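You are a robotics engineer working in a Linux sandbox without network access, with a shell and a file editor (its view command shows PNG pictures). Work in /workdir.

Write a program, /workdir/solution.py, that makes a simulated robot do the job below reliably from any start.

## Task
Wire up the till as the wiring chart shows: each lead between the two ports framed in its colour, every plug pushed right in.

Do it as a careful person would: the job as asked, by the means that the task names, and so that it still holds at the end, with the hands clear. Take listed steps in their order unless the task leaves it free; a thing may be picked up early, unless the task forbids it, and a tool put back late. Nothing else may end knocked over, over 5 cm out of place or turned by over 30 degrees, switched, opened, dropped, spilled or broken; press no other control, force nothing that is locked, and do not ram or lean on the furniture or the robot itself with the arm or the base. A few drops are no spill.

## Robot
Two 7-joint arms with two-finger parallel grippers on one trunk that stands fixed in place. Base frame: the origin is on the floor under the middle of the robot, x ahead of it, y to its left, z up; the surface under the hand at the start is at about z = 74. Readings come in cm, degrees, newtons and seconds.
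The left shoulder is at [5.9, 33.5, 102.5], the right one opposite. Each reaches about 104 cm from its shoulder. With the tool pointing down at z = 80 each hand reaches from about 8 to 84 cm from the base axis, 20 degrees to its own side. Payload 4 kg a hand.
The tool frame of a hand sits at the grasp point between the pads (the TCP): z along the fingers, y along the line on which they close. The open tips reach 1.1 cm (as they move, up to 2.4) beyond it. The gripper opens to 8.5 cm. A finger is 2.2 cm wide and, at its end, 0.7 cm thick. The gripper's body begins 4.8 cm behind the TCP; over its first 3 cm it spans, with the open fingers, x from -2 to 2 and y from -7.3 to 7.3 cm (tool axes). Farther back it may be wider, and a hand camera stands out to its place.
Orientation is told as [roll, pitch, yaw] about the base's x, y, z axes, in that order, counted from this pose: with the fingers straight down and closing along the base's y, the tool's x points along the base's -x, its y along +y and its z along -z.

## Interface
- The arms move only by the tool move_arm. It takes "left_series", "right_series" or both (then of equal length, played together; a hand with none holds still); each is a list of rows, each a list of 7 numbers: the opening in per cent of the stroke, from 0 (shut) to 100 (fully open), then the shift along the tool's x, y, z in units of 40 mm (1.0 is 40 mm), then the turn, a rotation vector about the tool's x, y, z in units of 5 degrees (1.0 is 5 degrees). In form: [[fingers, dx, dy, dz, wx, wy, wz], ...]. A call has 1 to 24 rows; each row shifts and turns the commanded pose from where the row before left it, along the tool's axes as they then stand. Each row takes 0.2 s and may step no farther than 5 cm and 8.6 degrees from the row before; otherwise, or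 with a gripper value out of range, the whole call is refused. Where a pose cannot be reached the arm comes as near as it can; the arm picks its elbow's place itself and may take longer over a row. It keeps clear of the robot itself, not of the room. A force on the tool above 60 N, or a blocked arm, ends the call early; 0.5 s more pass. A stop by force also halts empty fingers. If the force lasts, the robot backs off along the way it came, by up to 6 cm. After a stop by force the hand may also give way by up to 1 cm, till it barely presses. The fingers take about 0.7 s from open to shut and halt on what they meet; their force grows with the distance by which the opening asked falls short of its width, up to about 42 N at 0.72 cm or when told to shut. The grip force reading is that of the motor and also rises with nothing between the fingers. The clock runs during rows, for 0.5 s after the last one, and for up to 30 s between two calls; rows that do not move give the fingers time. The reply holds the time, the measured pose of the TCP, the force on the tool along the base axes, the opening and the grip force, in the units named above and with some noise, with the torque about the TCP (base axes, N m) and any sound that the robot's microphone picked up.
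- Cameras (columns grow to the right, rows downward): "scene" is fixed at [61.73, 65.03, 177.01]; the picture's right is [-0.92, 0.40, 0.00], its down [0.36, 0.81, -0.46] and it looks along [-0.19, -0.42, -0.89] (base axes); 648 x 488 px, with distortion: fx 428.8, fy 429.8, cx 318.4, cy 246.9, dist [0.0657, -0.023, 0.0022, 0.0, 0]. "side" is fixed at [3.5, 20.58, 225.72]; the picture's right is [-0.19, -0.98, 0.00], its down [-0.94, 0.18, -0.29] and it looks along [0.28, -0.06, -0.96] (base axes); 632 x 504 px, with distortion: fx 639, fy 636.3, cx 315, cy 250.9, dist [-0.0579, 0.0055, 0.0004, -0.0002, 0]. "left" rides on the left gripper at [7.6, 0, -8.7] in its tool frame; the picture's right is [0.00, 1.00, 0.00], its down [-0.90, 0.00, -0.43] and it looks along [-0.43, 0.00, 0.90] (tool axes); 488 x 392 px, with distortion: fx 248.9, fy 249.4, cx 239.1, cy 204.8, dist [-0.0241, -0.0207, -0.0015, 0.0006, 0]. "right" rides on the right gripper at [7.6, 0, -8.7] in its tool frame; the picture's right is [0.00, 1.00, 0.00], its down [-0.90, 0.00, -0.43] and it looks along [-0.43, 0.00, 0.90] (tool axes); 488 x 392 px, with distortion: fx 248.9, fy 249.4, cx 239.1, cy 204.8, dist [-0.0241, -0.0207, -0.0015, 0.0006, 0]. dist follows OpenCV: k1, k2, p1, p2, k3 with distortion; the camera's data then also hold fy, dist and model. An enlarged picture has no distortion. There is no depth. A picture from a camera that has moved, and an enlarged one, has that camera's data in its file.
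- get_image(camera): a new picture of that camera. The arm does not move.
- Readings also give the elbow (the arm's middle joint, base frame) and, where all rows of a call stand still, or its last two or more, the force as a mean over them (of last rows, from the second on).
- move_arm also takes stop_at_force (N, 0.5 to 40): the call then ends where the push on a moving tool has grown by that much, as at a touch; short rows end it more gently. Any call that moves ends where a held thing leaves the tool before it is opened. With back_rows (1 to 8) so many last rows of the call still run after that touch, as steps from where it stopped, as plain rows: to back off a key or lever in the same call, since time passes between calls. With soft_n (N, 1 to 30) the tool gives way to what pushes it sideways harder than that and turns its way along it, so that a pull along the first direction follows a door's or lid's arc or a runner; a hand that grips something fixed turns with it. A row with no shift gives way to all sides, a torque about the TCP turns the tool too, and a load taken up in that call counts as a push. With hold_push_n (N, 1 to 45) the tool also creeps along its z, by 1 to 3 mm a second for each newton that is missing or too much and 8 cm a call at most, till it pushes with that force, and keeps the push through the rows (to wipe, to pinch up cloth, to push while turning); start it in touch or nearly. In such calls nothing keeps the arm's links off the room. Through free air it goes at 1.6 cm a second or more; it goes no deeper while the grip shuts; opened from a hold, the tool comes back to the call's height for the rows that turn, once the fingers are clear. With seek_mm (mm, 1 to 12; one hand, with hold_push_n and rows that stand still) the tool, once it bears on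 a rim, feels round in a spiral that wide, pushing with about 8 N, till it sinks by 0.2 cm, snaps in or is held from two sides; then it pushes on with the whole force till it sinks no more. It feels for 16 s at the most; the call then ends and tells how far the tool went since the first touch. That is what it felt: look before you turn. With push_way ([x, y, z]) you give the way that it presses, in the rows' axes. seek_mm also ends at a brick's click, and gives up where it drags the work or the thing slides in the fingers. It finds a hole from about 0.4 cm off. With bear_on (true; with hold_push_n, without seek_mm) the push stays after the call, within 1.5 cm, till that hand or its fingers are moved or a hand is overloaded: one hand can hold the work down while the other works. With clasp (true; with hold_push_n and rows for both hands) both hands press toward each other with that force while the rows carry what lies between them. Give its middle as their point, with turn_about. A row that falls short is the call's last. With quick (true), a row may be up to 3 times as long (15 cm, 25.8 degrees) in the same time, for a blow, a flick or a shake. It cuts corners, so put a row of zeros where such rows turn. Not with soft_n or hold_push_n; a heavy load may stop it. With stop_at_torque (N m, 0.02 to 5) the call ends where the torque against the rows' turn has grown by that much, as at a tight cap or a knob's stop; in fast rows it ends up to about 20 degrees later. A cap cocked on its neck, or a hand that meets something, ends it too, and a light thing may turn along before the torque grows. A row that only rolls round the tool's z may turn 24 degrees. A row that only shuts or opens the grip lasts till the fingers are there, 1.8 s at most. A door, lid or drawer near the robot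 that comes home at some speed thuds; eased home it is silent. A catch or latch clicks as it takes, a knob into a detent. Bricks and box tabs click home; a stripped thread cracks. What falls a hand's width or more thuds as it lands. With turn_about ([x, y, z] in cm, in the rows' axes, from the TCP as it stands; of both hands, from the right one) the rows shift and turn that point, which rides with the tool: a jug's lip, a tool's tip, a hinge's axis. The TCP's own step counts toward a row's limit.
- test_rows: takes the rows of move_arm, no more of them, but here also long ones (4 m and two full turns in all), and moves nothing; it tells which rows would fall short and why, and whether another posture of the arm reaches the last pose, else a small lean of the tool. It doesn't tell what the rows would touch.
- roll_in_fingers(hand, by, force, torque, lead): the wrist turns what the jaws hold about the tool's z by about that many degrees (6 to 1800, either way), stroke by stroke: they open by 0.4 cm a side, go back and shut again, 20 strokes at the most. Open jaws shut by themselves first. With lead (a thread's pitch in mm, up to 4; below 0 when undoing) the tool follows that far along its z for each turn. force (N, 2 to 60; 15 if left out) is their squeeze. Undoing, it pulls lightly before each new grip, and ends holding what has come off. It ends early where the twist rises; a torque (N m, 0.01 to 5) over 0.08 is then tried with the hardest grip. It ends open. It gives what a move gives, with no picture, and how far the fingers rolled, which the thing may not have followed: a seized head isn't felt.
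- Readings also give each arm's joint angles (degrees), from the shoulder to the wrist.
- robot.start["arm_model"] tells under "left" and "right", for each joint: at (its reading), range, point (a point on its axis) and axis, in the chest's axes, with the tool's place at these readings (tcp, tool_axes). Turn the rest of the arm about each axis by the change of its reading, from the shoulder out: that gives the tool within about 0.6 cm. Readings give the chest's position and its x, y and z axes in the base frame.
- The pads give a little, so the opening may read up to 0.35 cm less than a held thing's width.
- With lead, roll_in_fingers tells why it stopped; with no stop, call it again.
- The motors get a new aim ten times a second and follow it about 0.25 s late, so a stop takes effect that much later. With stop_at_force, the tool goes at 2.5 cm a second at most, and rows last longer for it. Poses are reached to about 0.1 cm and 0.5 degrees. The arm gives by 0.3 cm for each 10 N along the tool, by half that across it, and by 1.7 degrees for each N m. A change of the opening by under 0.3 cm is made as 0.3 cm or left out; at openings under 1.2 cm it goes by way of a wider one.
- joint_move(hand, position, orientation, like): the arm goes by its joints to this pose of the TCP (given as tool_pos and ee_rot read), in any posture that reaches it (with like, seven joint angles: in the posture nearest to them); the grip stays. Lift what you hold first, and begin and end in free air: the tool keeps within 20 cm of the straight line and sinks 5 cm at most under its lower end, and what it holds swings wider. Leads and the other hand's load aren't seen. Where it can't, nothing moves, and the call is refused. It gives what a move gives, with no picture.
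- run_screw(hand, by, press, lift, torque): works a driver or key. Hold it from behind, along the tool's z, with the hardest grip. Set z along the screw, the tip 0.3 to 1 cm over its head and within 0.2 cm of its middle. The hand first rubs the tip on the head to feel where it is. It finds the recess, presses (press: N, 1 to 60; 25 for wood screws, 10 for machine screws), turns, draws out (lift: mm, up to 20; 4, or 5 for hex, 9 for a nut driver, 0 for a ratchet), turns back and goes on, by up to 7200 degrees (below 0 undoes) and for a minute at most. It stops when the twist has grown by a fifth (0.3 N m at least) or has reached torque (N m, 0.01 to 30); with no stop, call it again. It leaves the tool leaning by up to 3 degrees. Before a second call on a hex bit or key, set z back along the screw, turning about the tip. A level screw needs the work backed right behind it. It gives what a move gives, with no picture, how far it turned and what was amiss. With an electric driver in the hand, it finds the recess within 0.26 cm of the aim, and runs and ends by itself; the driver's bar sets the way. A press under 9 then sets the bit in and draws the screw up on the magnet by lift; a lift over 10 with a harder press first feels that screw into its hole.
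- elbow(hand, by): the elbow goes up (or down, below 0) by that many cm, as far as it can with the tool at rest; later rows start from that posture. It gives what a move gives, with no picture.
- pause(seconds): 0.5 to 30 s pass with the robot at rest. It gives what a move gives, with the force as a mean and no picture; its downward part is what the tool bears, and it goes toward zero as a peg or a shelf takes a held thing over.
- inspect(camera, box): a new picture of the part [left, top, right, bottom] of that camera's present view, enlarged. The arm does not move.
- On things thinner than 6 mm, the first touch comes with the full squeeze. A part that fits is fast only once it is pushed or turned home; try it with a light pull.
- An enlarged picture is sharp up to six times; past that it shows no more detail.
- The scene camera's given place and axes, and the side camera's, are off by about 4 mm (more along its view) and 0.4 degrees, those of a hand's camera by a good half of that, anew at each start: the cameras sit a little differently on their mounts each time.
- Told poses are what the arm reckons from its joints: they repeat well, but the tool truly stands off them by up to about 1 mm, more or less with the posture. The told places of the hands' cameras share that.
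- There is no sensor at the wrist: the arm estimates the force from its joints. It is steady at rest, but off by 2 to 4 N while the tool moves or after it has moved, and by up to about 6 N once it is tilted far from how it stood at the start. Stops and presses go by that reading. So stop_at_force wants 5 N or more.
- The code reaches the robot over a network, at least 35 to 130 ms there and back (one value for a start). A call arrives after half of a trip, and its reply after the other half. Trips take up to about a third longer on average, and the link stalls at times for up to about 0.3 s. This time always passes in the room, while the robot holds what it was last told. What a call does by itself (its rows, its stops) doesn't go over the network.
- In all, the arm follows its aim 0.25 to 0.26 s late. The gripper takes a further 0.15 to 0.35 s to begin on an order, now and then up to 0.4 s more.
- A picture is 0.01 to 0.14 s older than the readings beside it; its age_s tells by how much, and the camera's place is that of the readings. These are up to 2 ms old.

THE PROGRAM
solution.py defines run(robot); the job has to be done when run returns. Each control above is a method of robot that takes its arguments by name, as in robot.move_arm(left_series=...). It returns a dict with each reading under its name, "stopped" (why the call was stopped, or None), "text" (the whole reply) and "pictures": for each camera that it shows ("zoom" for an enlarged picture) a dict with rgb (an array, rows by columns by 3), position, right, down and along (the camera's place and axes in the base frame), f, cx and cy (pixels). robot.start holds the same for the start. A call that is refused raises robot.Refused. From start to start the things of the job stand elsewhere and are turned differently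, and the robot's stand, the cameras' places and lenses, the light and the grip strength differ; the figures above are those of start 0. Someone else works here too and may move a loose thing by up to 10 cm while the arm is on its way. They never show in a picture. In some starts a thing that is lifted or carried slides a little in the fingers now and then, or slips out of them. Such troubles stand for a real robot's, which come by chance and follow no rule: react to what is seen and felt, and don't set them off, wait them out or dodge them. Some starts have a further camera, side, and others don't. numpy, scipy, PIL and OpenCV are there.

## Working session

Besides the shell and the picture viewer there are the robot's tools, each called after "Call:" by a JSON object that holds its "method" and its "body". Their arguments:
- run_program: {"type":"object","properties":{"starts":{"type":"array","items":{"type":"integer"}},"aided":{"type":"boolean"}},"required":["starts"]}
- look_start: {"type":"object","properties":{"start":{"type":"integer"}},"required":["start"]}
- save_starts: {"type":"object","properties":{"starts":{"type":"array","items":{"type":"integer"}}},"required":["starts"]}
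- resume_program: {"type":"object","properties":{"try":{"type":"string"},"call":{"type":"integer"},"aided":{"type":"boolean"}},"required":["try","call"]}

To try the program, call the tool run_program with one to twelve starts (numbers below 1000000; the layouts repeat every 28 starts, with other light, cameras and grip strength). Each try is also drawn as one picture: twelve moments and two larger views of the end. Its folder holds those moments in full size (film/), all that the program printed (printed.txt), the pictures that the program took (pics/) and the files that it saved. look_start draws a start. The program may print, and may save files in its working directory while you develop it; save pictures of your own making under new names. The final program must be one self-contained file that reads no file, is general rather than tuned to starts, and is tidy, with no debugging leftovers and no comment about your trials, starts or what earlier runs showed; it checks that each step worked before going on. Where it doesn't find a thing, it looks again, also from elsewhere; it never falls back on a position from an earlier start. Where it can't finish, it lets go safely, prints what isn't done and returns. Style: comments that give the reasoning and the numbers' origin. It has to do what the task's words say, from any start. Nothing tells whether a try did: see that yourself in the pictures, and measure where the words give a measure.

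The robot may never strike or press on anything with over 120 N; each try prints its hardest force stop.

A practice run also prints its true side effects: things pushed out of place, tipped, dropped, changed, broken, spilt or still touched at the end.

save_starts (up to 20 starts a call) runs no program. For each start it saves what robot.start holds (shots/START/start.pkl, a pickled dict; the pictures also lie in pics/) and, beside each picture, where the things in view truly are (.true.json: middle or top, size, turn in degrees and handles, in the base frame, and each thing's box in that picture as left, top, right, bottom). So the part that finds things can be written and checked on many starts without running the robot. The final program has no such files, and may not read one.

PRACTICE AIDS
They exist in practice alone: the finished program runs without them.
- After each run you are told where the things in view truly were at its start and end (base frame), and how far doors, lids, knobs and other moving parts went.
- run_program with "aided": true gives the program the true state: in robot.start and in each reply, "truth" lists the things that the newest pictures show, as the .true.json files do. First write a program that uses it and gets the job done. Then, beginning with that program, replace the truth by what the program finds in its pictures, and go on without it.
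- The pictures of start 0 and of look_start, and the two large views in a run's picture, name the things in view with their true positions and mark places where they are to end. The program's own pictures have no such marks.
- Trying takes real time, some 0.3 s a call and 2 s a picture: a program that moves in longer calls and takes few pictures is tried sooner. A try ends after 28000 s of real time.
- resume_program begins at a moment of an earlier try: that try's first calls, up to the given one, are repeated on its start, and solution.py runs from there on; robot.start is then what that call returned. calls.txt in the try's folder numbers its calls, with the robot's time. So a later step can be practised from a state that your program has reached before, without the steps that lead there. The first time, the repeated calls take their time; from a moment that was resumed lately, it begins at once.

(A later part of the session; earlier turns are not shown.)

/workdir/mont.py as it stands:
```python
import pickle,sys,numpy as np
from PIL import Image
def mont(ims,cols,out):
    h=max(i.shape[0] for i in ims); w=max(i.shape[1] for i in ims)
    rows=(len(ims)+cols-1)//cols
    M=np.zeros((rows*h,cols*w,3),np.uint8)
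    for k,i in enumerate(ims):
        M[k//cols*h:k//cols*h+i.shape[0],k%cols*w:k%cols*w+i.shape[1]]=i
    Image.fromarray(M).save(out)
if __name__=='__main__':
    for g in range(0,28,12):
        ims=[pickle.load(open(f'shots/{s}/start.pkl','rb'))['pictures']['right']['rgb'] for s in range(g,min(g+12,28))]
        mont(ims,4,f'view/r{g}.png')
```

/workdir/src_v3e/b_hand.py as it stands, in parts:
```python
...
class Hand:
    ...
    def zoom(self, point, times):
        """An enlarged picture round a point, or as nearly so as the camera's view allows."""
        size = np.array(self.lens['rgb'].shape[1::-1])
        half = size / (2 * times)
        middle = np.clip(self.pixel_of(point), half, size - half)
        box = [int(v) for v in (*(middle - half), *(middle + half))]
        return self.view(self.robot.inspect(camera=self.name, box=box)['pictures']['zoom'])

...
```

```bash
cd /workdir && grep -n "~\|TROUBLE\|== \|costs" runs/030_start161/log.txt | grep -v "snap" | cut -c1-230 | head -120
```

```text
18:[41] costs w-34:0.8 w-24:4.8 r-0:5.8g r10:23.7g g-12:9.4ry g-6:20.4ry b22:3.8 b32:0.8 y6:45.7rg y17:26.0rg 
19:[42] == blue ('left', -12.0, True) [50.74 32.31 74.71  0.    0.    0.  ] [61.58 28.46 78.05  0.    0.    0.23] 
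30:[80] costs w-34:0.8 w-24:4.8 r0:5.8g r10:23.7g g-12:9.4ry g-6:20.5ry b22:2.3 y6:45.7rg y17:25.7rg 
31:[81] == white ('right', -12.0, True) [ 54.64 -33.86  74.7    0.     0.    -6.  ] [ 59.3  -35.79  78.2    0.     0.    -4.18] 
42:[128] costs w-24:12.9 r0:5.7g r10:23.7g g-12:9.4ry g-6:20.5ry b22:2.2 y6:45.7rg y17:25.7rg 
43:[129] == blue ('left', -12.0, True) [50.29 22.09 74.71  0.    0.   -6.  ] [61.57 10.51 78.07  0.    0.   -0.11] 
54:[185] costs w-24:12.9 r0:5.3g r10:24.0g g-12:9.3ry g-6:20.5ry y6:45.7rgb y17:25.7rgb 
55:[188] == red ('right', -12.0, True) [55.69  0.06 74.61  0.    0.    0.  ] [ 61.25 -25.38  78.17   0.     0.     0.04] 
66:[237] == doubtful white [ 61.33 -36.35  78.05   0.     0.    -2.46] True 
70:[248] costs w-37:15.6r r10:1.3g g-12:9.4ry g-7:21.4ry y5:35.7rb y17:9.2rb 
71:[251] == red ('left', -12.0, True) [54.56 10.4  74.61  0.    0.   48.  ] [61.59 -0.54 78.01  0.    0.   -0.05] 
82:[294] == doubtful white [ 61.35 -36.34  78.05   0.     0.    -2.42] True 
86:[305] costs w-37:14.3r g-13:8.0ry g-9:17.0ry y-0:45.0rgb y17:24.5rgb 
87:[306] == green ('right', -12.0, True) [ 48.43 -12.74  74.6    0.     0.   -30.  ] [ 61.26 -15.68  78.16   0.     0.     0.09] 
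90:[317]    ~ move_arm stopped in row 5 (right hand): the force on the tool changed by as much as was asked; the commanded pose now lies on the row's line, as far along as the tool got [] 
91:[318]    ~ move_arm stopped in row 1 (right hand): the force on the tool changed by as much as was asked; the commanded pose now lies on the row's line, as far along as the tool got [] 
92:[324] TROUBLE the right arm stopped: stopped in row 1 (right hand): the force on the tool changed by as much as was asked; the commanded pose now lies on the row's line, as far along as the tool got 
94:[330] == doubtful red [ 61.47 -25.36  78.05   0.     0.     0.02] True 
98:[341] costs w-24:14.0 g-13:8.7ry g-11:17.2ry y-3:45.1rgb y17:24.6rgb 
99:[341] == drag green [ 47.14 -13.48  74.6    0.     0.   -36.  ] hidden False hooks {} grips 12 first True 
105:[377] costs w-24:13.1 g-17:8.4ry g-11:17.4ry y-3:22.6rb y17:8.1rb 
106:[378] == yellow ('left', -12.0, True) [49.04 17.5  74.56  0.    0.   60.  ] [58.95 40.91 78.04  0.    0.   -0.92] 
117:[426] costs w-24:1.7 g-9:7.7rby g2:14.2rby y-3:0.5rb 
118:[426] == drag yellow [ 48.53  -3.18  74.6    0.     0.   -96.  ] hidden False hooks {'red': np.float64(0.6000000000000001)} grips 6 first False 
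123:[454] costs w-24:1.2 g-7:0.9rb g13:0.9r y18:-0.9 
124:[455] == yellow ('left', -12.0, True) [ 46.64  17.87  74.56   0.     0.   -60.  ] [61.51 15.97 78.01  0.    0.    0.04] 
135:[494] costs w-24:1.2 g-7:0.9rb g13:0.9r 
136:[495] == green ('right', -12.0, True) [  45.95   -7.01   74.6     0.      0.   -108.  ] [ 61.26 -15.68  78.16   0.     0.     0.09] 
138:[508]    ~ move_arm stopped in row 1 (right hand): the force on the tool passed its limit at 194 N (the readings are from after the stop); the commanded pose is now the measured one [] 
140:[513] TROUBLE the fingers did not close on the green plug alone 
142:[519] costs w-24:1.3 g-10:3.2rb g13:0.7r 
143:[522] == green ('left', -12.0, True) [49.74 13.36 74.56  0.    0.   90.  ] [61.58  5.   78.01  0.    0.   -0.22] 
154:[572] costs w-24:0.8 g-11:1.7r 
155:[573] == white ('right', -12.0, True) [ 54.64 -23.64  74.7    0.     0.     0.  ] [61.68 -6.04 78.01  0.    0.    0.14] 
166:[618] costs g-11:1.7wrb 
167:[618] == drag green [ 60.66 -10.79  74.6    0.     0.   -24.  ] hidden False hooks {} grips 0 first True 
171:[645] == green None [ 60.66 -10.79  74.6    0.     0.   -24.  ] [ 61.26 -15.68  78.16   0.     0.     0.09] 
172:[645] == drag green [ 64.87 -10.96  74.6    0.     0.    -8.06] hidden True hooks {} grips 0 first False 
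174:[651] costs g-11:3.7wrb 
175:[651] == drag green [ 60.66 -10.79  74.6    0.     0.   -24.  ] hidden False hooks {} grips 0 first False 
179:[678] == green None [ 60.66 -10.79  74.6    0.     0.   -24.  ] [ 61.26 -15.68  78.16   0.     0.     0.09] 
180:[678] == drag green [ 64.9  -11.23  74.6    0.     0.   -13.06] hidden True hooks {} grips 0 first False 
182:[684] costs g-11:5.7wrb 
183:[684] == drag green [ 60.66 -10.79  74.6    0.     0.   -24.  ] hidden False hooks {} grips 0 first False 
189:[722] costs g4:8.0 
190:[725] == green ('right', -12.0, True) [ 47.03   4.39  74.6    0.     0.   -42.  ] [ 61.26 -15.68  78.16   0.     0.     0.09] 
192:[730] == drag green [ 47.03   4.39  74.6    0.     0.   -42.  ] hidden False hooks {} grips 12 first False 
194:[736] costs g-2:9.7 
195:[737] == green ('right', -12.0, True) [  35.47   -2.33   74.6     0.      0.   -132.  ] [ 61.26 -15.68  78.16   0.     0.     0.09] 
198:[750] TROUBLE the fingers did not close on the green plug alone 
200:[756] costs g-2:12.2 
201:[756] == drag green [  35.17   -2.48   74.6     0.      0.   -132.  ] hidden False hooks {} grips 12 first True 
205:[776] TROUBLE the fingers did not close on the green cord alone 
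207:[784] costs g-3:13.6 
208:[785] == green ('right', -12.0, True) [  36.07   -3.08   74.6     0.      0.   -132.  ] [ 61.26 -15.68  78.16   0.     0.     0.09] 
211:[798] TROUBLE the fingers did not close on the green plug alone 
213:[804] costs g-4:16.1 
214:[804] == drag green [  36.22   -3.68   74.6     0.      0.   -132.  ] hidden False hooks {} grips 12 first True 
218:[824] TROUBLE the fingers did not close on the green cord alone 
220:[846] costs g-6:17.5 
221:[849] == green ('right', -12.0, True) [  39.49   -6.35   74.56    0.      0.   -114.  ] [ 61.26 -15.68  78.16   0.     0.     0.09] 
224:[862] TROUBLE the fingers did not close on the green plug alone 
226:[882] costs g-7:20.0 
227:[882] == drag green [  39.49   -6.65   74.56    0.      0.   -114.  ] hidden False hooks {} grips 12 first True 
232:[913] costs g7:22.1 
233:[916] == green ('right', -12.0, True) [  34.64    7.26   74.56    0.      0.   -180.  ] [ 61.26 -15.68  78.16   0.     0.     0.09] 
236:[929] TROUBLE the fingers did not close on the green plug alone 
```

View /workdir/runs/030_start161/film.png

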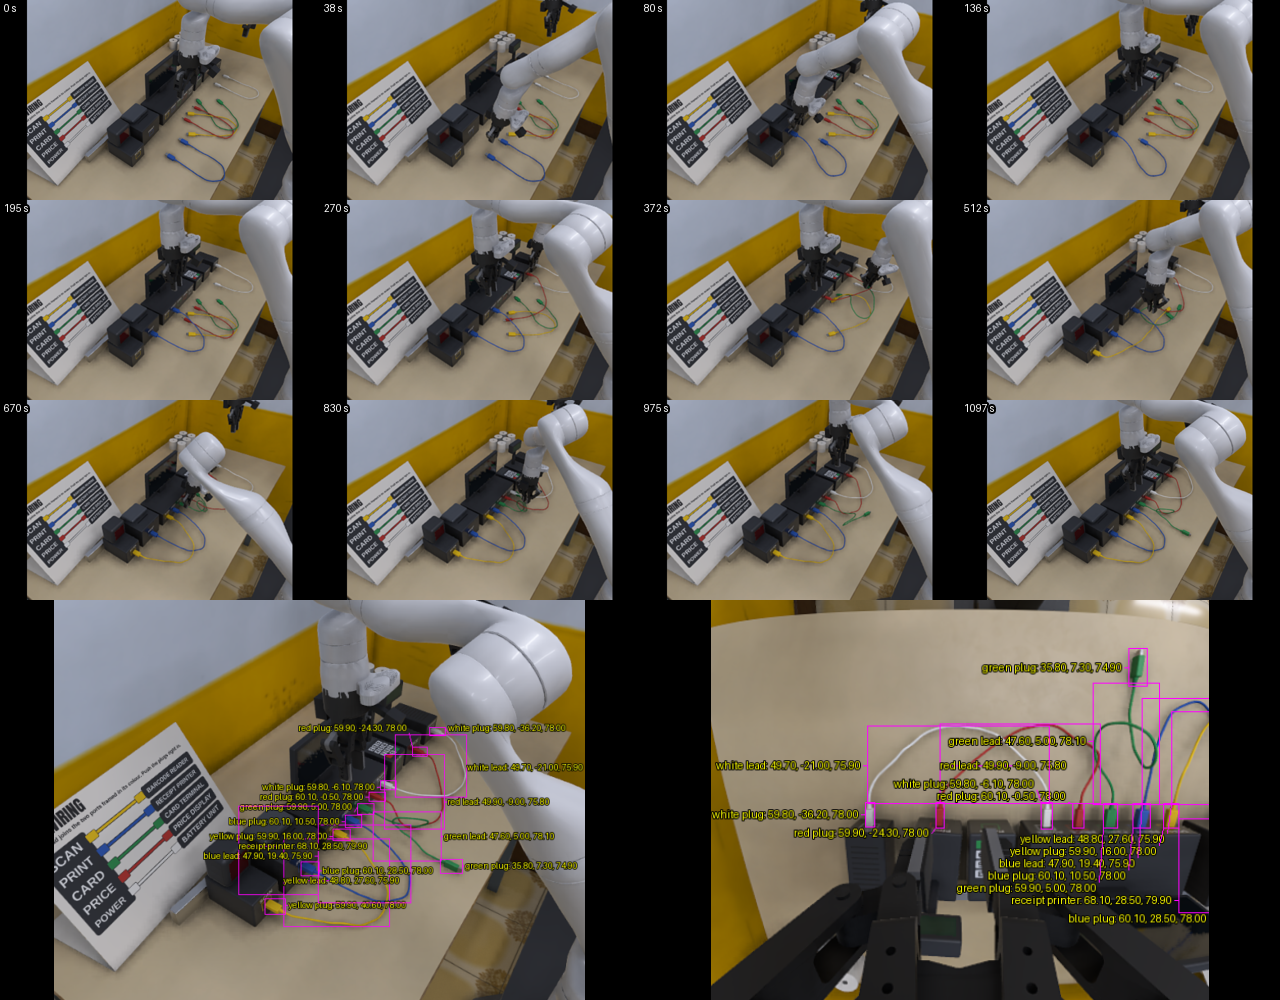

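```bash
cd /workdir && sed -n 133,143p runs/030_start161/log.txt | cut -c1-330; echo; sed -n 190,240p runs/030_start161/log.txt | grep -v costs | cut -c1-250; echo; sed -n 503,514p runs/030_start161/calls.txt | cut -c1-400
```

```text
[488] seat plug [ 0.06 -0.    0.    0.    0.    0.38] 0.99  #81
[494] survey 2 w(55,-24,0|1.1|48) g(46,-7,-108|0.9|18) g(50,13,90|0.9|18)  #82
[494] costs w-24:1.2 g-7:0.9rb g13:0.9r 
[495] == green ('right', -12.0, True) [  45.95   -7.01   74.6     0.      0.   -108.  ] [ 61.26 -15.68  78.16   0.     0.     0.09] 
[500] close green [  46.06   -6.71   74.6     0.      0.   -106.82] 0.49 moved 0.32 1.18 [np.float64(0.113), np.float64(0.116), np.float64(0.104), np.float64(0.114)]  #83
[508]    ~ move_arm stopped in row 1 (right hand): the force on the tool passed its limit at 194 N (the readings are from after the stop); the commanded pose is now the measured one [] 
[509] grasp green 2.60 1.80 gap 0.67 [1.9 0.5 0.2] dz 0.23 [-0.01  0.06  0.04] covered 0.063  #84
[513] TROUBLE the fingers did not close on the green plug alone 
[519] survey 2 w(54,-24,0|1.1|48) g(61,-10,-42|1.1|24) g(50,13,90|0.9|42)  #85
[519] costs w-24:1.3 g-10:3.2rb g13:0.7r 
[522] == green ('left', -12.0, True) [49.74 13.36 74.56  0.    0.   90.  ] [61.58  5.   78.01  0.    0.   -0.22] 

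[725] == green ('right', -12.0, True) [ 47.03   4.39  74.6    0.     0.   -42.  ] [ 61.26 -15.68  78.16   0.     0.     0.09] 
[730] close green [47.75  9.15 74.6   0.    0.   50.28] 0.30 moved 4.81 92.28 [np.float64(0.069), np.float64(0.07), np.float64(0.067), np.float64(0.074)]  #111
[730] == drag green [ 47.03   4.39  74.6    0.     0.   -42.  ] hidden False hooks {} grips 12 first False 
[736] survey 2 g(35,-2,-132|0.9|14)  #112
[737] == green ('right', -12.0, True) [  35.47   -2.33   74.6     0.      0.   -132.  ] [ 61.26 -15.68  78.16   0.     0.     0.09] 
[742] close green [  35.05   -2.22   74.6     0.      0.   -134.6 ] 0.43 moved 0.44 2.60 [np.float64(0.0), np.float64(0.0), np.float64(0.0), np.float64(0.0)]  #113
[746] grasp green 2.30 None gap 1.07 [0.8 0.7 1.5] dz 0.26 [ 0.39 -0.26 -0.01] covered 0.000  #114
[750] TROUBLE the fingers did not close on the green plug alone 
[756] survey 2 g(35,-2,-132|0.9|14)  #115
[756] == drag green [  35.17   -2.48   74.6     0.      0.   -132.  ] hidden False hooks {} grips 12 first True 
[764] pinch left [  41.07    3.13   74.52    0.      0.   -139.67] [  40.93    3.3    74.52    0.      0.   -136.67] 0.00  #116
[767] parallax 0.06 
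[771] pinched 0.00 [-0.9  0.7  5.4] goal [ 37.25  13.45  74.52   0.     0.   -69.67] 
[776] TROUBLE the fingers did not close on the green cord alone 
[784] survey 2 g(36,-3,-132|0.9|14)  #117
[785] == green ('right', -12.0, True) [  36.07   -3.08   74.6     0.      0.   -132.  ] [ 61.26 -15.68  78.16   0.     0.     0.09] 
[790] close green [  36.31   -3.65   74.6     0.      0.   -132.32] 0.43 moved 0.61 0.32 [np.float64(0.0), np.float64(0.0), np.float64(0.0), np.float64(0.0)]  #118
[794] grasp green 2.30 None gap 1.11 [3.1 1.6 2.1] dz 0.30 [ 0.41 -0.26 -0.01] covered 0.000  #119
[798] TROUBLE the fingers did not close on the green plug alone 
[804] survey 2 g(36,-4,-132|0.9|14)  #120
[804] == drag green [  36.22   -3.68   74.6     0.      0.   -132.  ] hidden False hooks {} grips 12 first True 
[812] pinch left [  40.71    1.3    74.57    0.      0.   -138.83] [  40.82    1.16   74.57    0.      0.   -132.83] 0.00  #121
[815] parallax 0.06 
[819] pinched 0.00 [-1.1  0.7  5.8] goal [ 37.46   9.69  74.57   0.     0.   -68.83] 
[824] TROUBLE the fingers did not close on the green cord alone 
[846] survey 6 g(39,-6,-114|0.9|16)  #122
[849] == green ('right', -12.0, True) [  39.49   -6.35   74.56    0.      0.   -114.  ] [ 61.26 -15.68  78.16   0.     0.     0.09] 
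[854] close green [  39.73   -6.43   74.6     0.      0.   -112.1 ] 0.43 moved 0.25 1.90 [np.float64(0.0), np.float64(0.0), np.float64(0.0), np.float64(0.0)]  #123
[858] grasp green 2.30 None gap 1.07 [0.9 1.9 1.1] dz 0.25 [ 0.38 -0.12  0.02] covered 0.000  #124
[862] TROUBLE the fingers did not close on the green plug alone 
[882] survey 6 g(39,-7,-114|0.8|16)  #125
[882] == drag green [  39.49   -6.65   74.56    0.      0.   -114.  ] hidden False hooks {} grips 12 first True 
[891] pinch right [  41.81   -0.36   74.53    0.      0.   -117.82] [  41.86   -0.38   74.53    0.      0.   -111.82] 0.00  #126
[894] parallax 0.06 
[898] pinched 0.22 [2.1 1.4 1.4] goal [ 37.69   7.65  74.53   0.     0.   -62.82] 
[913] survey 2 g(35,7,-180|1.2|26)  #127
[916] == green ('right', -12.0, True) [  34.64    7.26   74.56    0.      0.   -180.  ] [ 61.26 -15.68  78.16   0.     0.     0.09] 
[921] close green [  34.04    7.49   74.6     0.      0.   -180.67] 0.39 moved 0.64 0.67 [np.float64(0.0), np.float64(0.0), np.float64(0.0), np.float64(0.0)]  #128
[925] grasp green 2.30 None gap 1.11 [1.3 1.  2. ] dz 0.30 [ 0.45  0.34 -0.03] covered 0.000  #129
[929] TROUBLE the fingers did not close on the green plug alone 
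[936] survey 2 g(34,7,-180|1.0|26)  #130
[942] survey 2 g(34,7,-180|1.0|26)  #131
[948] survey 2 g(34,7,-180|1.0|26)  #132

503 608.5 s move_arm
504 609.8 s move_arm
505 611.2 s move_arm
506 612.0 s move_arm
507 613.0 s move_arm
508 614.2 s move_arm
509 614.3 s inspect
510 615.3 s move_arm
511 616.4 s move_arm
512 617.1 s move_arm
513 618.3 s move_arm
514 618.3 s test_rows
```

```bash
cd /workdir && cat sh.py; cat lg.py; ls runs/030_start161 | head -20; grep -l "passed its limit" runs/*/log.txt
```

```text
import sys,cv2,glob,numpy as np
from mont import mont
# usage: sh.py cols run:n,c317,f3,045_zoom ...   n: overlay, cN: last picture at or before call N, fN: film frame
def pic_of_call(run,c):
    calls=[int(l.split()[0]) for l in open(f'runs/{run}/calls.txt') if 'inspect' in l or 'get_image' in l]
    pics=sorted((p for p in glob.glob(f'runs/{run}/pics/*.png') if '/000_' not in p),key=lambda p:int(p.split('/')[-1].split('_')[0]))
    calls=calls[len(calls)-len(pics):]
    return pics[max(i for i,k in enumerate(calls) if k<=c)]
if __name__=='__main__':
    ims=[]
    for a in sys.argv[2:]:
        run,ns=a.split(':')
        for n in ns.split(','):
            if n.isdigit(): f=f'runs/{run}/n{int(n):03d}.jpg'
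            elif n[0]=='c': f=pic_of_call(run,int(n[1:]))
            elif n[0]=='f': f=sorted(glob.glob(f'runs/{run}/film/*'))[int(n[1:])]
            else: f=f'runs/{run}/pics/{n}.png'
            im=cv2.imread(f)[...,::-1].copy(); cv2.putText(im,run[4:]+' '+n,(4,16),0,.5,(255,0,255),2); ims.append(im)
    mont(ims,int(sys.argv[1]),'view/a.png')
import re,sys
# compact log: lg.py run from to
r=sys.argv[1]; a=int(sys.argv[2]) if len(sys.argv)>2 else 0; b=int(sys.argv[3]) if len(sys.argv)>3 else 99999
full=len(sys.argv)>4
for l in open(f'runs/{r}/log.txt'):
    m=re.match(r'\[(\d+)\] *(.*)',l)
    if not m: print(l.rstrip()[:160]); continue
    if not a<=int(m[1])<=b: continue
    t=m[2]
    if not full and not re.match(r'==|TROUBLE|~|find again|lay',t): continue
    if "None ['heard: snap']" in t and not full: continue
    t=re.sub(r'stopped in row \d+ \(\w+ hand\): the force on the tool changed.*?line','FORCE',t)
    t=re.sub(r'np.float64\(([^)]*)\)',r'\1',t); t=re.sub(r' +',' ',t); t=re.sub(r'\[ ?(\S+) (\S+) \S+ -?0\. -?0\. (\S+) ?\]',lambda m:'(%.0f,%.0f,%.0f)'%tuple(float(x) for x in m.groups()) if abs(float(m[1]))>10 else m[0],t)
    t=re.sub(r'FORCE.*','FORCE',t).replace('move_arm ','')
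    print(m[1],t[:230 if t.startswith('push') else 150])
calls.txt
film
film.png
log.txt
n001.jpg
n002.jpg
n003.jpg
n004.jpg
n005.jpg
n006.jpg
n007.jpg
n008.jpg
n009.jpg
n010.jpg
n011.jpg
n012.jpg
n013.jpg
n014.jpg
n015.jpg
n016.jpg
runs/012_start17/log.txt
runs/014_start5/log.txt
runs/030_start161/log.txt
```

```bash
cd /workdir && grep -h -B3 -A2 "passed its limit" runs/012_start17/log.txt runs/014_start5/log.txt | cut -c1-260; python sh.py 3 030_start161:83,84,113,114,128,129; echo; for f in runs/02[1268]_*/log.txt runs/030_*/log.txt; do grep -H "TROUBLE the fingers did not" $f | cut -c1-110; done | sed 's/\/log.txt//' | awk '{print $1, $9, $10}' | head -60
```

```text
[440] the right arm stopped: stopped in row 4 (right hand): the held thing left the tool; the commanded pose is now the measured one 
[445] survey y(59,7,0|1.1|0.18) y(57,38,-162|0.9|0.00) 
[448] == yellow left -12.00 [58.53  7.32 74.56  0.    0.    0.  ] [61.47 11.06 77.98  0.    0.    0.11] 
[457]    ~ move_arm stopped in row 5 (left hand): the force on the tool passed its limit at 60 N (the readings are from after the stop); the commanded pose is now the measured one [] 
[457] TROUBLE the left arm stopped: stopped in row 5 (left hand): the force on the tool passed its limit at 60 N (the readings are from after the stop); the commanded pose is now the measured one 
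[463] survey y(59,7,0|1.1|0.16) y(57,38,-162|0.8|0.00) 
[471] TROUBLE no hand reaches both the yellow plug and its port 
[477] survey y(59,7,0|1.1|0.26) y(57,38,-162|0.8|0.00) 
[478] == yellow left -12.00 [58.53  7.32 74.56  0.    0.    0.  ] [61.47 11.06 77.98  0.    0.    0.11] 
[488] close yellow [  53.97   10.7    74.56    0.      0.   -180.37] 0.19 clutter 1.21 2.00  #70
[489]    ~ move_arm stopped in row 21 (left hand): the force on the tool passed its limit at 60 N (the readings are from after the stop); the commanded pose is now the measured one ['heard: pop'] 
[492] TROUBLE the left arm stopped: stopped in row 21 (left hand): the force on the tool passed its limit at 60 N (the readings are from after the stop); the commanded pose is now the measured one 
[498] survey y(56,10,6|1.2|0.12) y(57,38,-162|0.8|0.00) 
[506] TROUBLE no hand reaches both the yellow plug and its port 
--
[489] TROUBLE a blue port is not to be found 
[495] survey 2 r(63,-26,-6|1.2|48) g(59,-18,-18|1.2|48) b(56,27,-168|1.1|10)  #84
[495] seated plug missing blue [61.58 28.4  77.91  0.    0.    0.47] 
[498]    ~ move_arm stopped in row 8 (left hand): the force on the tool passed its limit at 60 N (the readings are from after the stop); the commanded pose is now the measured one [] 
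[498] TROUBLE the left arm stopped: stopped in row 8 (left hand): the force on the tool passed its limit at 60 N (the readings are from after the stop); the commanded pose is now the measured one 
[504] survey 2 r(63,-26,-6|1.2|48) g(59,-18,-18|1.2|48) b(45,15,-48|1.1|48)  #85
[504] seated plug missing blue [61.58 28.4  77.91  0.    0.    0.47] 
--
[569] TROUBLE a blue port is not to be found 
[575] survey 2 r(63,-26,-6|1.2|48) g(59,-18,-18|1.2|48) b(59,27,12|1.1|48)  #96
[575] seated plug missing blue [61.58 28.4  77.91  0.    0.    0.47] 
[578]    ~ move_arm stopped in row 8 (left hand): the force on the tool passed its limit at 60 N (the readings are from after the stop); the commanded pose is now the measured one [] 
[578] TROUBLE the left arm stopped: stopped in row 8 (left hand): the force on the tool passed its limit at 60 N (the readings are from after the stop); the commanded pose is now the measured one 
[584] survey 2 r(63,-26,-6|1.2|48) g(59,-18,-18|1.2|48) b(44,15,-48|1.1|48)  #97
[584] seated plug missing blue [61.58 28.4  77.91  0.    0.    0.47] 
--
[603] TROUBLE a blue port is not to be found 
[609] survey 2 r(63,-26,-6|1.2|48) g(59,-18,-18|1.2|48) b(44,15,-48|1.1|48)  #102
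[609] seated plug missing blue [61.58 28.4  77.91  0.    0.    0.47] 
[612]    ~ move_arm stopped in row 8 (left hand): the force on the tool passed its limit at 60 N (the readings are from after the stop); the commanded pose is now the measured one [] 
[612] TROUBLE the left arm stopped: stopped in row 8 (left hand): the force on the tool passed its limit at 60 N (the readings are from after the stop); the commanded pose is now the measured one 
[618] survey 2 r(63,-26,-6|1.2|48) g(59,-18,-18|1.1|48) b(44,15,-48|1.1|48)  #103
[618] seated plug missing blue [61.58 28.4  77.91  0.    0.    0.47] 
--
[806] TROUBLE a blue port is not to be found 
[812] survey 2 r(63,-26,-6|1.2|48) g(59,-18,-18|1.2|48) b(44,15,-48|1.1|48)  #137
[812] seated plug missing blue [61.58 28.4  77.91  0.    0.    0.47] 
[815]    ~ move_arm stopped in row 8 (left hand): the force on the tool passed its limit at 60 N (the readings are from after the stop); the commanded pose is now the measured one [] 
[815] TROUBLE the left arm stopped: stopped in row 8 (left hand): the force on the tool passed its limit at 60 N (the readings are from after the stop); the commanded pose is now the measured one 
[821] survey 2 r(63,-26,-6|1.2|48) g(59,-18,-18|1.2|48) b(44,15,-48|1.1|48)  #138
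[821] seated plug missing blue [61.58 28.4  77.91  0.    0.    0.47] 

runs/021_start1:[674] the green
runs/021_start18:[171] the white
runs/021_start21:[849] the green
runs/021_start25:[501] the red
runs/021_start25:[923] the red
runs/022_start24:[286] the red
runs/026_start5:[504] the green
runs/028_start114:[463] the red
runs/030_start146:[584] the green
runs/030_start161:[513] the green
runs/030_start161:[750] the green
runs/030_start161:[776] the green
runs/030_start161:[798] the green
runs/030_start161:[824] the green
runs/030_start161:[862] the green
runs/030_start161:[929] the green
```

View /workdir/view/a.png

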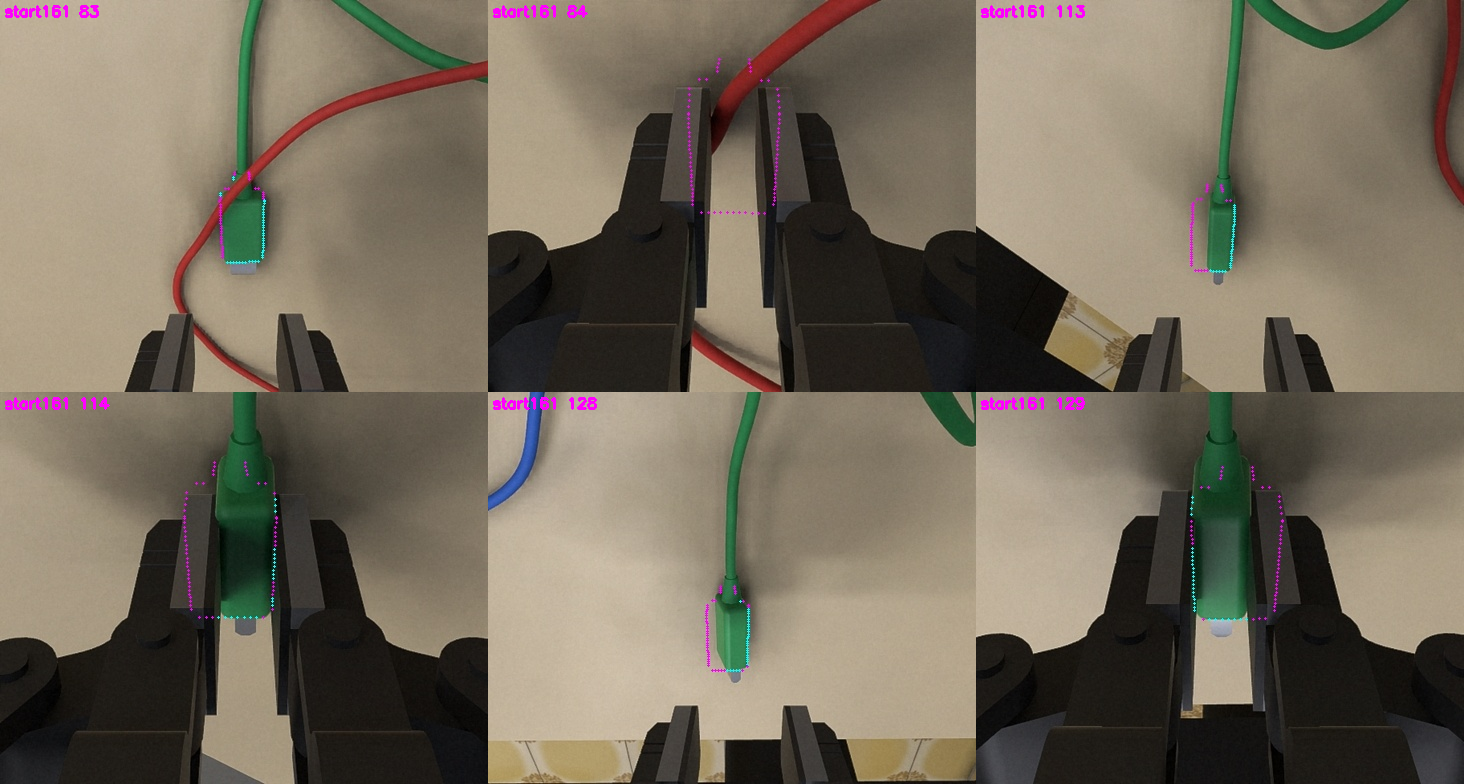

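```bash
cd /workdir && cat > solution.py <<'EOF'
import numpy as np
def show(tag, r):
    print(tag, r['right_tool_pos'], r['right_force'], r['right_finger_gap'], r['right_grasp_force'], r['stopped'], [l for l in r['text'].splitlines() if l.startswith('heard')])
def run(robot):
    show('start', robot.start)
    robot.inspect(camera='right', box=[140, 130, 340, 290])
    show('pause', robot.pause(seconds=0.5))
    for o in (27, 23, 19, 0):
        r = robot.move_arm(right_series=[[o, 0, 0, 0, 0, 0, 0]])
        show(o, r)
        robot.inspect(camera='right', box=[140, 130, 340, 290])
    robot.get_image(camera='right')
EOF
```

```text
(no output)
```

Call:
{"method": "resume_program", "body": {"try": "030_start161", "call": 507}}

```text
start 161: the program ran to its end; ended at 619 s after 11 calls; force stops 0; side effects: tw green lead b is still touched; tw red lead is still touched; tw green lead b does not stay where it was left; picture: runs/031_start161/film.png
truly, at the start (base frame, cm): yellow lead middle [40.3, 4.5, 74.3]; yellow plug middle [54.5, 5.2, 74.6], turned -62.0 degrees; yellow plug middle [47.7, 16.4, 74.5], turned -59.0 degrees; blue lead middle [35.9, 27.8, 74.3]; blue plug middle [48.5, 22.3, 74.7], turned -92.0 degrees; blue plug middle [48.9, 32.3, 74.7], turned -92.0 degrees; green lead middle [40.8, -1.0, 74.4]; green plug middle [55.5, -5.0, 74.5], turned -122.0 degrees; green plug middle [46.6, -11.1, 74.5], turned -115.0 degrees; red lead middle [41.2, 5.7, 74.6]; red plug middle [54.1, 10.0, 74.6], turned -92.0 degrees; red plug middle [54.1, 0.1, 74.7], turned -92.0 degrees; white lead middle [40.7, -27.6, 74.3]; white plug middle [53.6, -23.5, 74.6], turned -94.0 degrees; white plug middle [52.9, -33.5, 74.6],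 turned -94.0 degrees; receipt printer middle [68.0, 28.5, 79.9], turned -90.0 degrees
truly, at the end (base frame, cm): yellow lead middle [48.8, 27.7, 75.9]; yellow plug middle [59.9, 16.0, 78.0], turned -91.0 degrees; yellow plug middle [59.9, 40.6, 78.0], turned -87.0 degrees; blue lead middle [47.9, 19.7, 75.9]; blue plug middle [60.1, 10.5, 78.0], turned -91.0 degrees; blue plug middle [60.1, 28.5, 78.0], turned -90.0 degrees; green lead middle [53.2, 3.4, 75.9]; green plug middle [49.4, 11.9, 74.5], turned 1.0 degrees; green plug middle [46.2, -5.3, 74.6], turned 165.0 degrees; red lead middle [48.5, -11.2, 75.9]; red plug middle [60.1, -0.5, 78.0], turned -90.0 degrees; red plug middle [59.9, -24.3, 78.0], turned -95.0 degrees; white lead middle [44.6, -31.3, 75.2]; white plug middle [53.7, -23.6, 74.6], turned -89.0 degrees; white plug middle [59.8, -36.2, 78.0], turned -93.0 degrees; till middle [68.0, 5.0, 86.0], turned -90.0 degrees
start [46.55, -3.93, 76.82] [1.9, 0.8, 1.8] 2.59 0.1 None []
pause [46.55, -3.93, 76.82] [1.8, 0.7, 1.7] 2.59 0.5 None []
27 [46.55, -3.93, 76.82] [1.9, 0.9, 1.1] 2.33 0.4 None []
23 [46.56, -3.93, 76.83] [1.9, 0.9, 0.9] 2.04 3.5 None []
19 [46.57, -3.93, 76.83] [1.8, 0.8, 1.0] 1.89 8.4 None []
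0 [46.55, -3.94, 76.92] [1.9, 0.9, 2.7] 1.85 36.5 None []
```

```bash
cd /workdir && ls runs/031_start161/pics/ | tail; python - <<'EOF'
import glob,cv2
from mont import mont
fs=sorted(glob.glob('runs/031_start161/pics/*zoom.png'))[-5:]
print(fs)
mont([cv2.imread(f)[...,::-1] for f in fs],3,'view/a.png')
EOF
```

```text
559_zoom.json
559_zoom.png
561_zoom.json
561_zoom.png
563_zoom.json
563_zoom.png
565_zoom.json
565_zoom.png
566_right.json
566_right.png
['runs/031_start161/pics/556_zoom.png', 'runs/031_start161/pics/559_zoom.png', 'runs/031_start161/pics/561_zoom.png', 'runs/031_start161/pics/563_zoom.png', 'runs/031_start161/pics/565_zoom.png']
```

View /workdir/view/a.png

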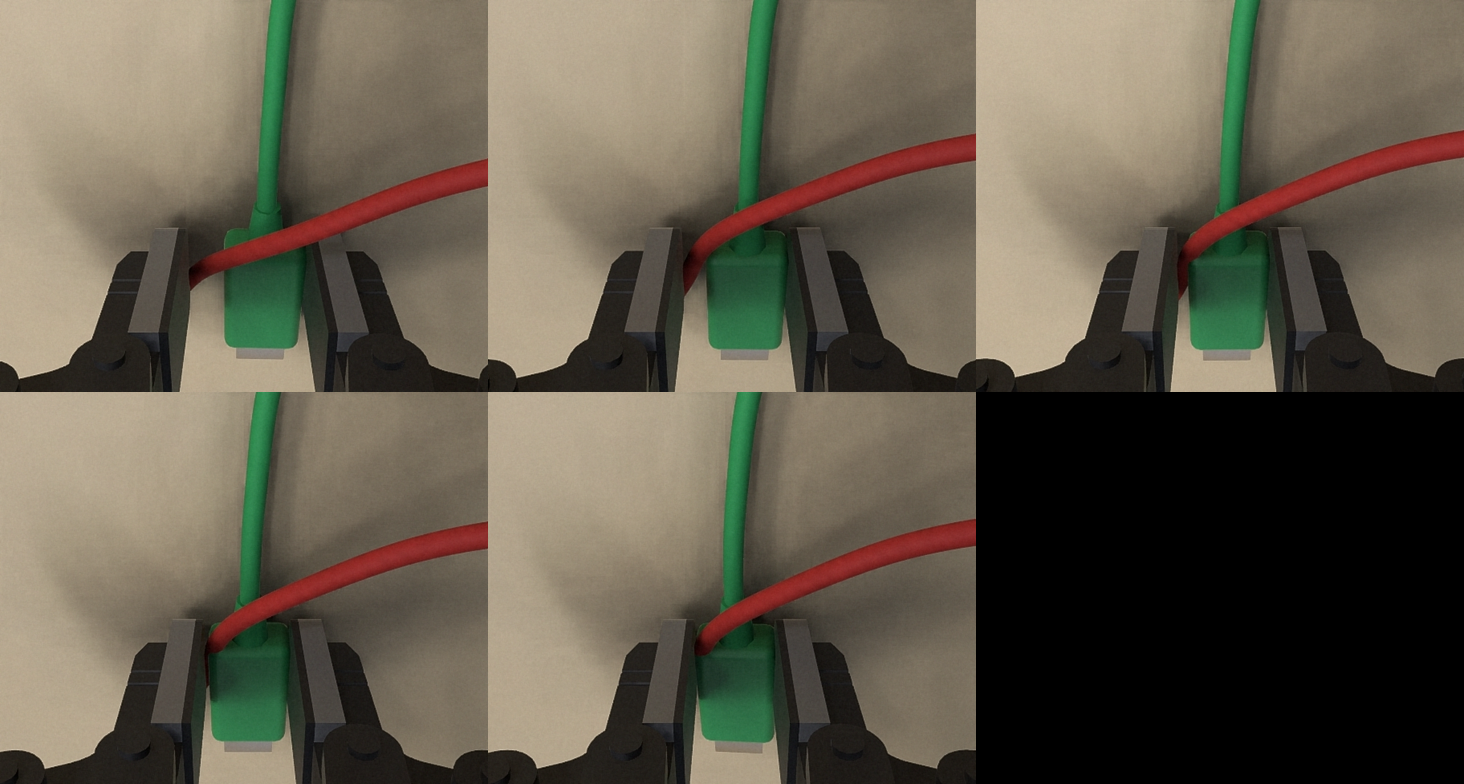

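```bash
cd /workdir && cat > solution.py <<'EOF'
import numpy as np
def show(tag, r):
    print(tag, r['right_tool_pos'], r['right_force'], r['right_finger_gap'], r['right_grasp_force'], str(r['stopped'])[:90], [l for l in r['text'].splitlines() if l.startswith('heard')])
def run(robot):
    robot.pause(seconds=0.5)
    for o in (0,):
        r = robot.move_arm(right_series=[[o, 0, 0, 0, 0, 0, 0]])
        show(o, r)
    robot.inspect(camera='right', box=[140, 130, 340, 290])
EOF
grep -h -B1 "TROUBLE the fingers did not" runs/02[1268]_*/log.txt runs/030_start146/log.txt | grep -v TROUBLE | grep -v "^--" | cut -c1-150; for r in 021_start1 021_start18 021_start21 021_start25 022_start24 026_start5 028_start114 030_start146; do grep -B2 "TROUBLE the fingers did not" runs/$r/log.txt | grep "grasp\|pinched" | sed "s/^/$r /" | cut -c1-150; done
```

```text
[671] grasp green 1.70 1.80 gap 0.00 [-1.  -0.8  4.1] dz -0.06 [0.03 0.02 0.01] covered 0.000  #90
[169]    ~ move_arm stopped in row 3 (right hand): the held thing left the tool; the commanded pose is now the measured one [] 
[846] pinched 0.00 [-3.7 -0.6 10.2] 
[498] grasp red 1.70 -1.20 gap 0.00 [-0.7 -1.2  0.2] dz -0.04 [-0.05 -0.03 -0.03] covered 0.000  #82
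[920] pinched 0.00 [ 1.  -3.8  0.6] 
[283] grasp red 1.70 1.20 gap 0.00 [-2.   0.3  4.4] dz 0.15 [-0.08  0.05 -0.02] covered 0.000  #52
[500] grasp green 2.00 2.40 gap 1.80 [-0.4 -0.2  0.9] dz 0.05 [-0.5   0.05  0.  ] covered 0.306  #83
[458] pinched 0.15 [1.5 1.2 0.8] goal [ 40.62 -14.07  74.34   0.     0.    58.  ] 
[580] grasp green 1.70 1.80 gap 1.81 [1.1 0.  0.1] dz 0.06 [-0.03  0.05  0.01] covered 0.239  #96
021_start1 [671] grasp green 1.70 1.80 gap 0.00 [-1.  -0.8  4.1] dz -0.06 [0.03 0.02 0.01] covered 0.000  #90
021_start18 [168] grasp white 2.30 None gap 0.00 [-0.8 -0.3  7.7] dz 1.06 [0.3  0.02 0.01] covered 0.000  #33
021_start21 [846] pinched 0.00 [-3.7 -0.6 10.2] 
021_start25 [498] grasp red 1.70 -1.20 gap 0.00 [-0.7 -1.2  0.2] dz -0.04 [-0.05 -0.03 -0.03] covered 0.000  #82
021_start25 [920] pinched 0.00 [ 1.  -3.8  0.6] 
022_start24 [283] grasp red 1.70 1.20 gap 0.00 [-2.   0.3  4.4] dz 0.15 [-0.08  0.05 -0.02] covered 0.000  #52
026_start5 [500] grasp green 2.00 2.40 gap 1.80 [-0.4 -0.2  0.9] dz 0.05 [-0.5   0.05  0.  ] covered 0.306  #83
028_start114 [458] pinched 0.15 [1.5 1.2 0.8] goal [ 40.62 -14.07  74.34   0.     0.    58.  ] 
030_start146 [580] grasp green 1.70 1.80 gap 1.81 [1.1 0.  0.1] dz 0.06 [-0.03  0.05  0.01] covered 0.239  #96
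```

Call:
{"method": "resume_program", "body": {"try": "030_start161", "call": 507}}

```text
start 161: the program ran to its end; ended at 615 s after 3 calls; force stops 0; side effects: tw green lead b is still touched; tw red lead is still touched; picture: runs/032_start161/film.png
truly, at the start (base frame, cm): yellow lead middle [40.3, 4.5, 74.3]; yellow plug middle [54.5, 5.2, 74.6], turned -62.0 degrees; yellow plug middle [47.7, 16.4, 74.5], turned -59.0 degrees; blue lead middle [35.9, 27.8, 74.3]; blue plug middle [48.5, 22.3, 74.7], turned -92.0 degrees; blue plug middle [48.9, 32.3, 74.7], turned -92.0 degrees; green lead middle [40.8, -1.0, 74.4]; green plug middle [55.5, -5.0, 74.5], turned -122.0 degrees; green plug middle [46.6, -11.1, 74.5], turned -115.0 degrees; red lead middle [41.2, 5.7, 74.6]; red plug middle [54.1, 10.0, 74.6], turned -92.0 degrees; red plug middle [54.1, 0.1, 74.7], turned -92.0 degrees; white lead middle [40.7, -27.6, 74.3]; white plug middle [53.6, -23.5, 74.6], turned -94.0 degrees; white plug middle [52.9, -33.5, 74.6], turned -94.0 degrees; receipt printer middle [68.0, 28.5, 79.9], turned -90.0 degrees
truly, at the end (base frame, cm): yellow lead middle [48.8, 27.7, 75.9]; yellow plug middle [59.9, 16.0, 78.0], turned -91.0 degrees; yellow plug middle [59.9, 40.6, 78.0], turned -87.0 degrees; blue lead middle [47.9, 19.7, 75.9]; blue plug middle [60.1, 10.5, 78.0], turned -91.0 degrees; blue plug middle [60.1, 28.5, 78.0], turned -90.0 degrees; green lead middle [53.1, 3.3, 75.9]; green plug middle [49.4, 11.9, 74.5], turned 2.0 degrees; green plug middle [46.1, -5.5, 74.6], turned 165.0 degrees; red lead middle [48.6, -11.1, 75.9]; red plug middle [60.1, -0.5, 78.0], turned -90.0 degrees; red plug middle [59.9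, -24.3, 78.0], turned -95.0 degrees; white lead middle [44.6, -31.3, 75.2]; till middle [68.0, 5.0, 86.0], turned -90.0 degrees; card terminal middle [68.0, -15.5, 77.6], turned -90.0 degrees; price display middle [67.8, -24.9, 84.4], turned -94.0 degrees
0 [46.58, -3.93, 76.89] [2.2, 0.5, 2.0] 1.85 36.5 None []
```

```bash
cd /workdir && grep -h "pinched" runs/02[68]_*/log.txt runs/030_*/log.txt | awk '{print $3}' | sort | uniq -c | tr '\n' ';'; cat > solution.py <<'EOF'
import numpy as np
def show(tag, r):
    print(tag, r['left_tool_pos'], r['left_ee_rot'], r['left_force'], r['left_finger_gap'], r['left_grasp_force'], str(r['stopped'])[:90])
def run(robot):
    show('s', robot.start)
    robot.inspect(camera='left', box=[140, 130, 340, 290])
    show('shut', robot.move_arm(left_series=[[0, 0, 0, 0, 0, 0, 0]]))
    robot.inspect(camera='left', box=[140, 130, 340, 290])
    show('up', robot.move_arm(left_series=[[0, 0, 0, -0.25, 0, 0, 0]] * 2))
    robot.inspect(camera='left', box=[140, 130, 340, 290])
EOF
```

```text
      2 0.00;      1 0.15;      1 0.17;      1 0.19;      4 0.20;      4 0.21;      3 0.22;      7 0.23;      4 0.24;      3 0.25;      8 0.27;      5 0.28;      3 0.29;      9 0.31;     14 0.32;      6 0.33;      4 0.36;      1 0.37;
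```

Call:
{"method": "resume_program", "body": {"try": "030_start161", "call": 770}}

```text
start 161: the program ran to its end; ended at 918 s after 5 calls; force stops 1, the hardest at 194 N; side effects: none; picture: runs/033_start161/film.png
truly, at the start (base frame, cm): yellow lead middle [40.3, 4.5, 74.3]; yellow plug middle [54.5, 5.2, 74.6], turned -62.0 degrees; yellow plug middle [47.7, 16.4, 74.5], turned -59.0 degrees; blue lead middle [35.9, 27.8, 74.3]; blue plug middle [48.5, 22.3, 74.7], turned -92.0 degrees; blue plug middle [48.9, 32.3, 74.7], turned -92.0 degrees; green lead middle [40.8, -1.0, 74.4]; green plug middle [55.5, -5.0, 74.5], turned -122.0 degrees; green plug middle [46.6, -11.1, 74.5], turned -115.0 degrees; red lead middle [41.2, 5.7, 74.6]; red plug middle [54.1, 10.0, 74.6], turned -92.0 degrees; red plug middle [54.1, 0.1, 74.7], turned -92.0 degrees; white lead middle [40.7, -27.6, 74.3]; white plug middle [53.6, -23.5, 74.6], turned -94.0 degrees; white plug middle [52.9, -33.5, 74.6], turned -94.0 degrees; receipt printer middle [68.0, 28.5, 79.9], turned -90.0 degrees
truly, at the end (base frame, cm): yellow lead middle [48.8, 27.6, 75.9]; yellow plug middle [59.9, 16.0, 78.0], turned -91.0 degrees; yellow plug middle [59.9, 40.6, 78.0], turned -87.0 degrees; blue lead middle [47.9, 19.4, 75.9]; blue plug middle [60.1, 10.5, 78.0], turned -91.0 degrees; blue plug middle [60.1, 28.5, 78.0], turned -90.0 degrees; green lead middle [46.3, 5.3, 76.9]; green plug middle [59.9, 5.0, 78.0], turned -90.0 degrees; green plug middle [36.5, -1.4, 74.9], turned -40.0 degrees; red lead middle [50.1, -8.8, 75.9]; red plug middle [60.1, -0.5, 78.0], turned -91.0 degrees; red plug middle [59.9, -24.2, 78.0], turned -95.0 degrees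; white lead middle [49.7, -21.0, 75.9]; white plug middle [59.8, -6.1, 78.0], turned -88.0 degrees; white plug middle [59.8, -36.2, 78.0], turned -94.0 degrees; till middle [68.1, 5.0, 86.0], turned -90.0 degrees
s [41.64, 3.07, 76.77] [-0.2, -0.3, 43.8] [-0.6, -0.5, 6.0] 1.15 0.9 None
shut [41.53, 3.16, 76.74] [0.0, -0.3, 43.8] [-0.6, 0.2, 4.9] 0.0 29.9 None
up [41.65, 3.1, 78.57] [-0.2, -0.3, 43.8] [-0.1, -0.5, -1.9] 0.0 29.5 None
```

```bash
cd /workdir && python - <<'EOF'
import glob,cv2
from mont import mont
fs=sorted(glob.glob('runs/033_start161/pics/*zoom.png'),key=lambda p:int(p.split('/')[-1].split('_')[0]))[-3:]
fs=['runs/030_start161/n116.jpg']+fs
mont([cv2.imread(f)[...,::-1] for f in fs],2,'view/a.png')
EOF
```

```text
(no output)
```

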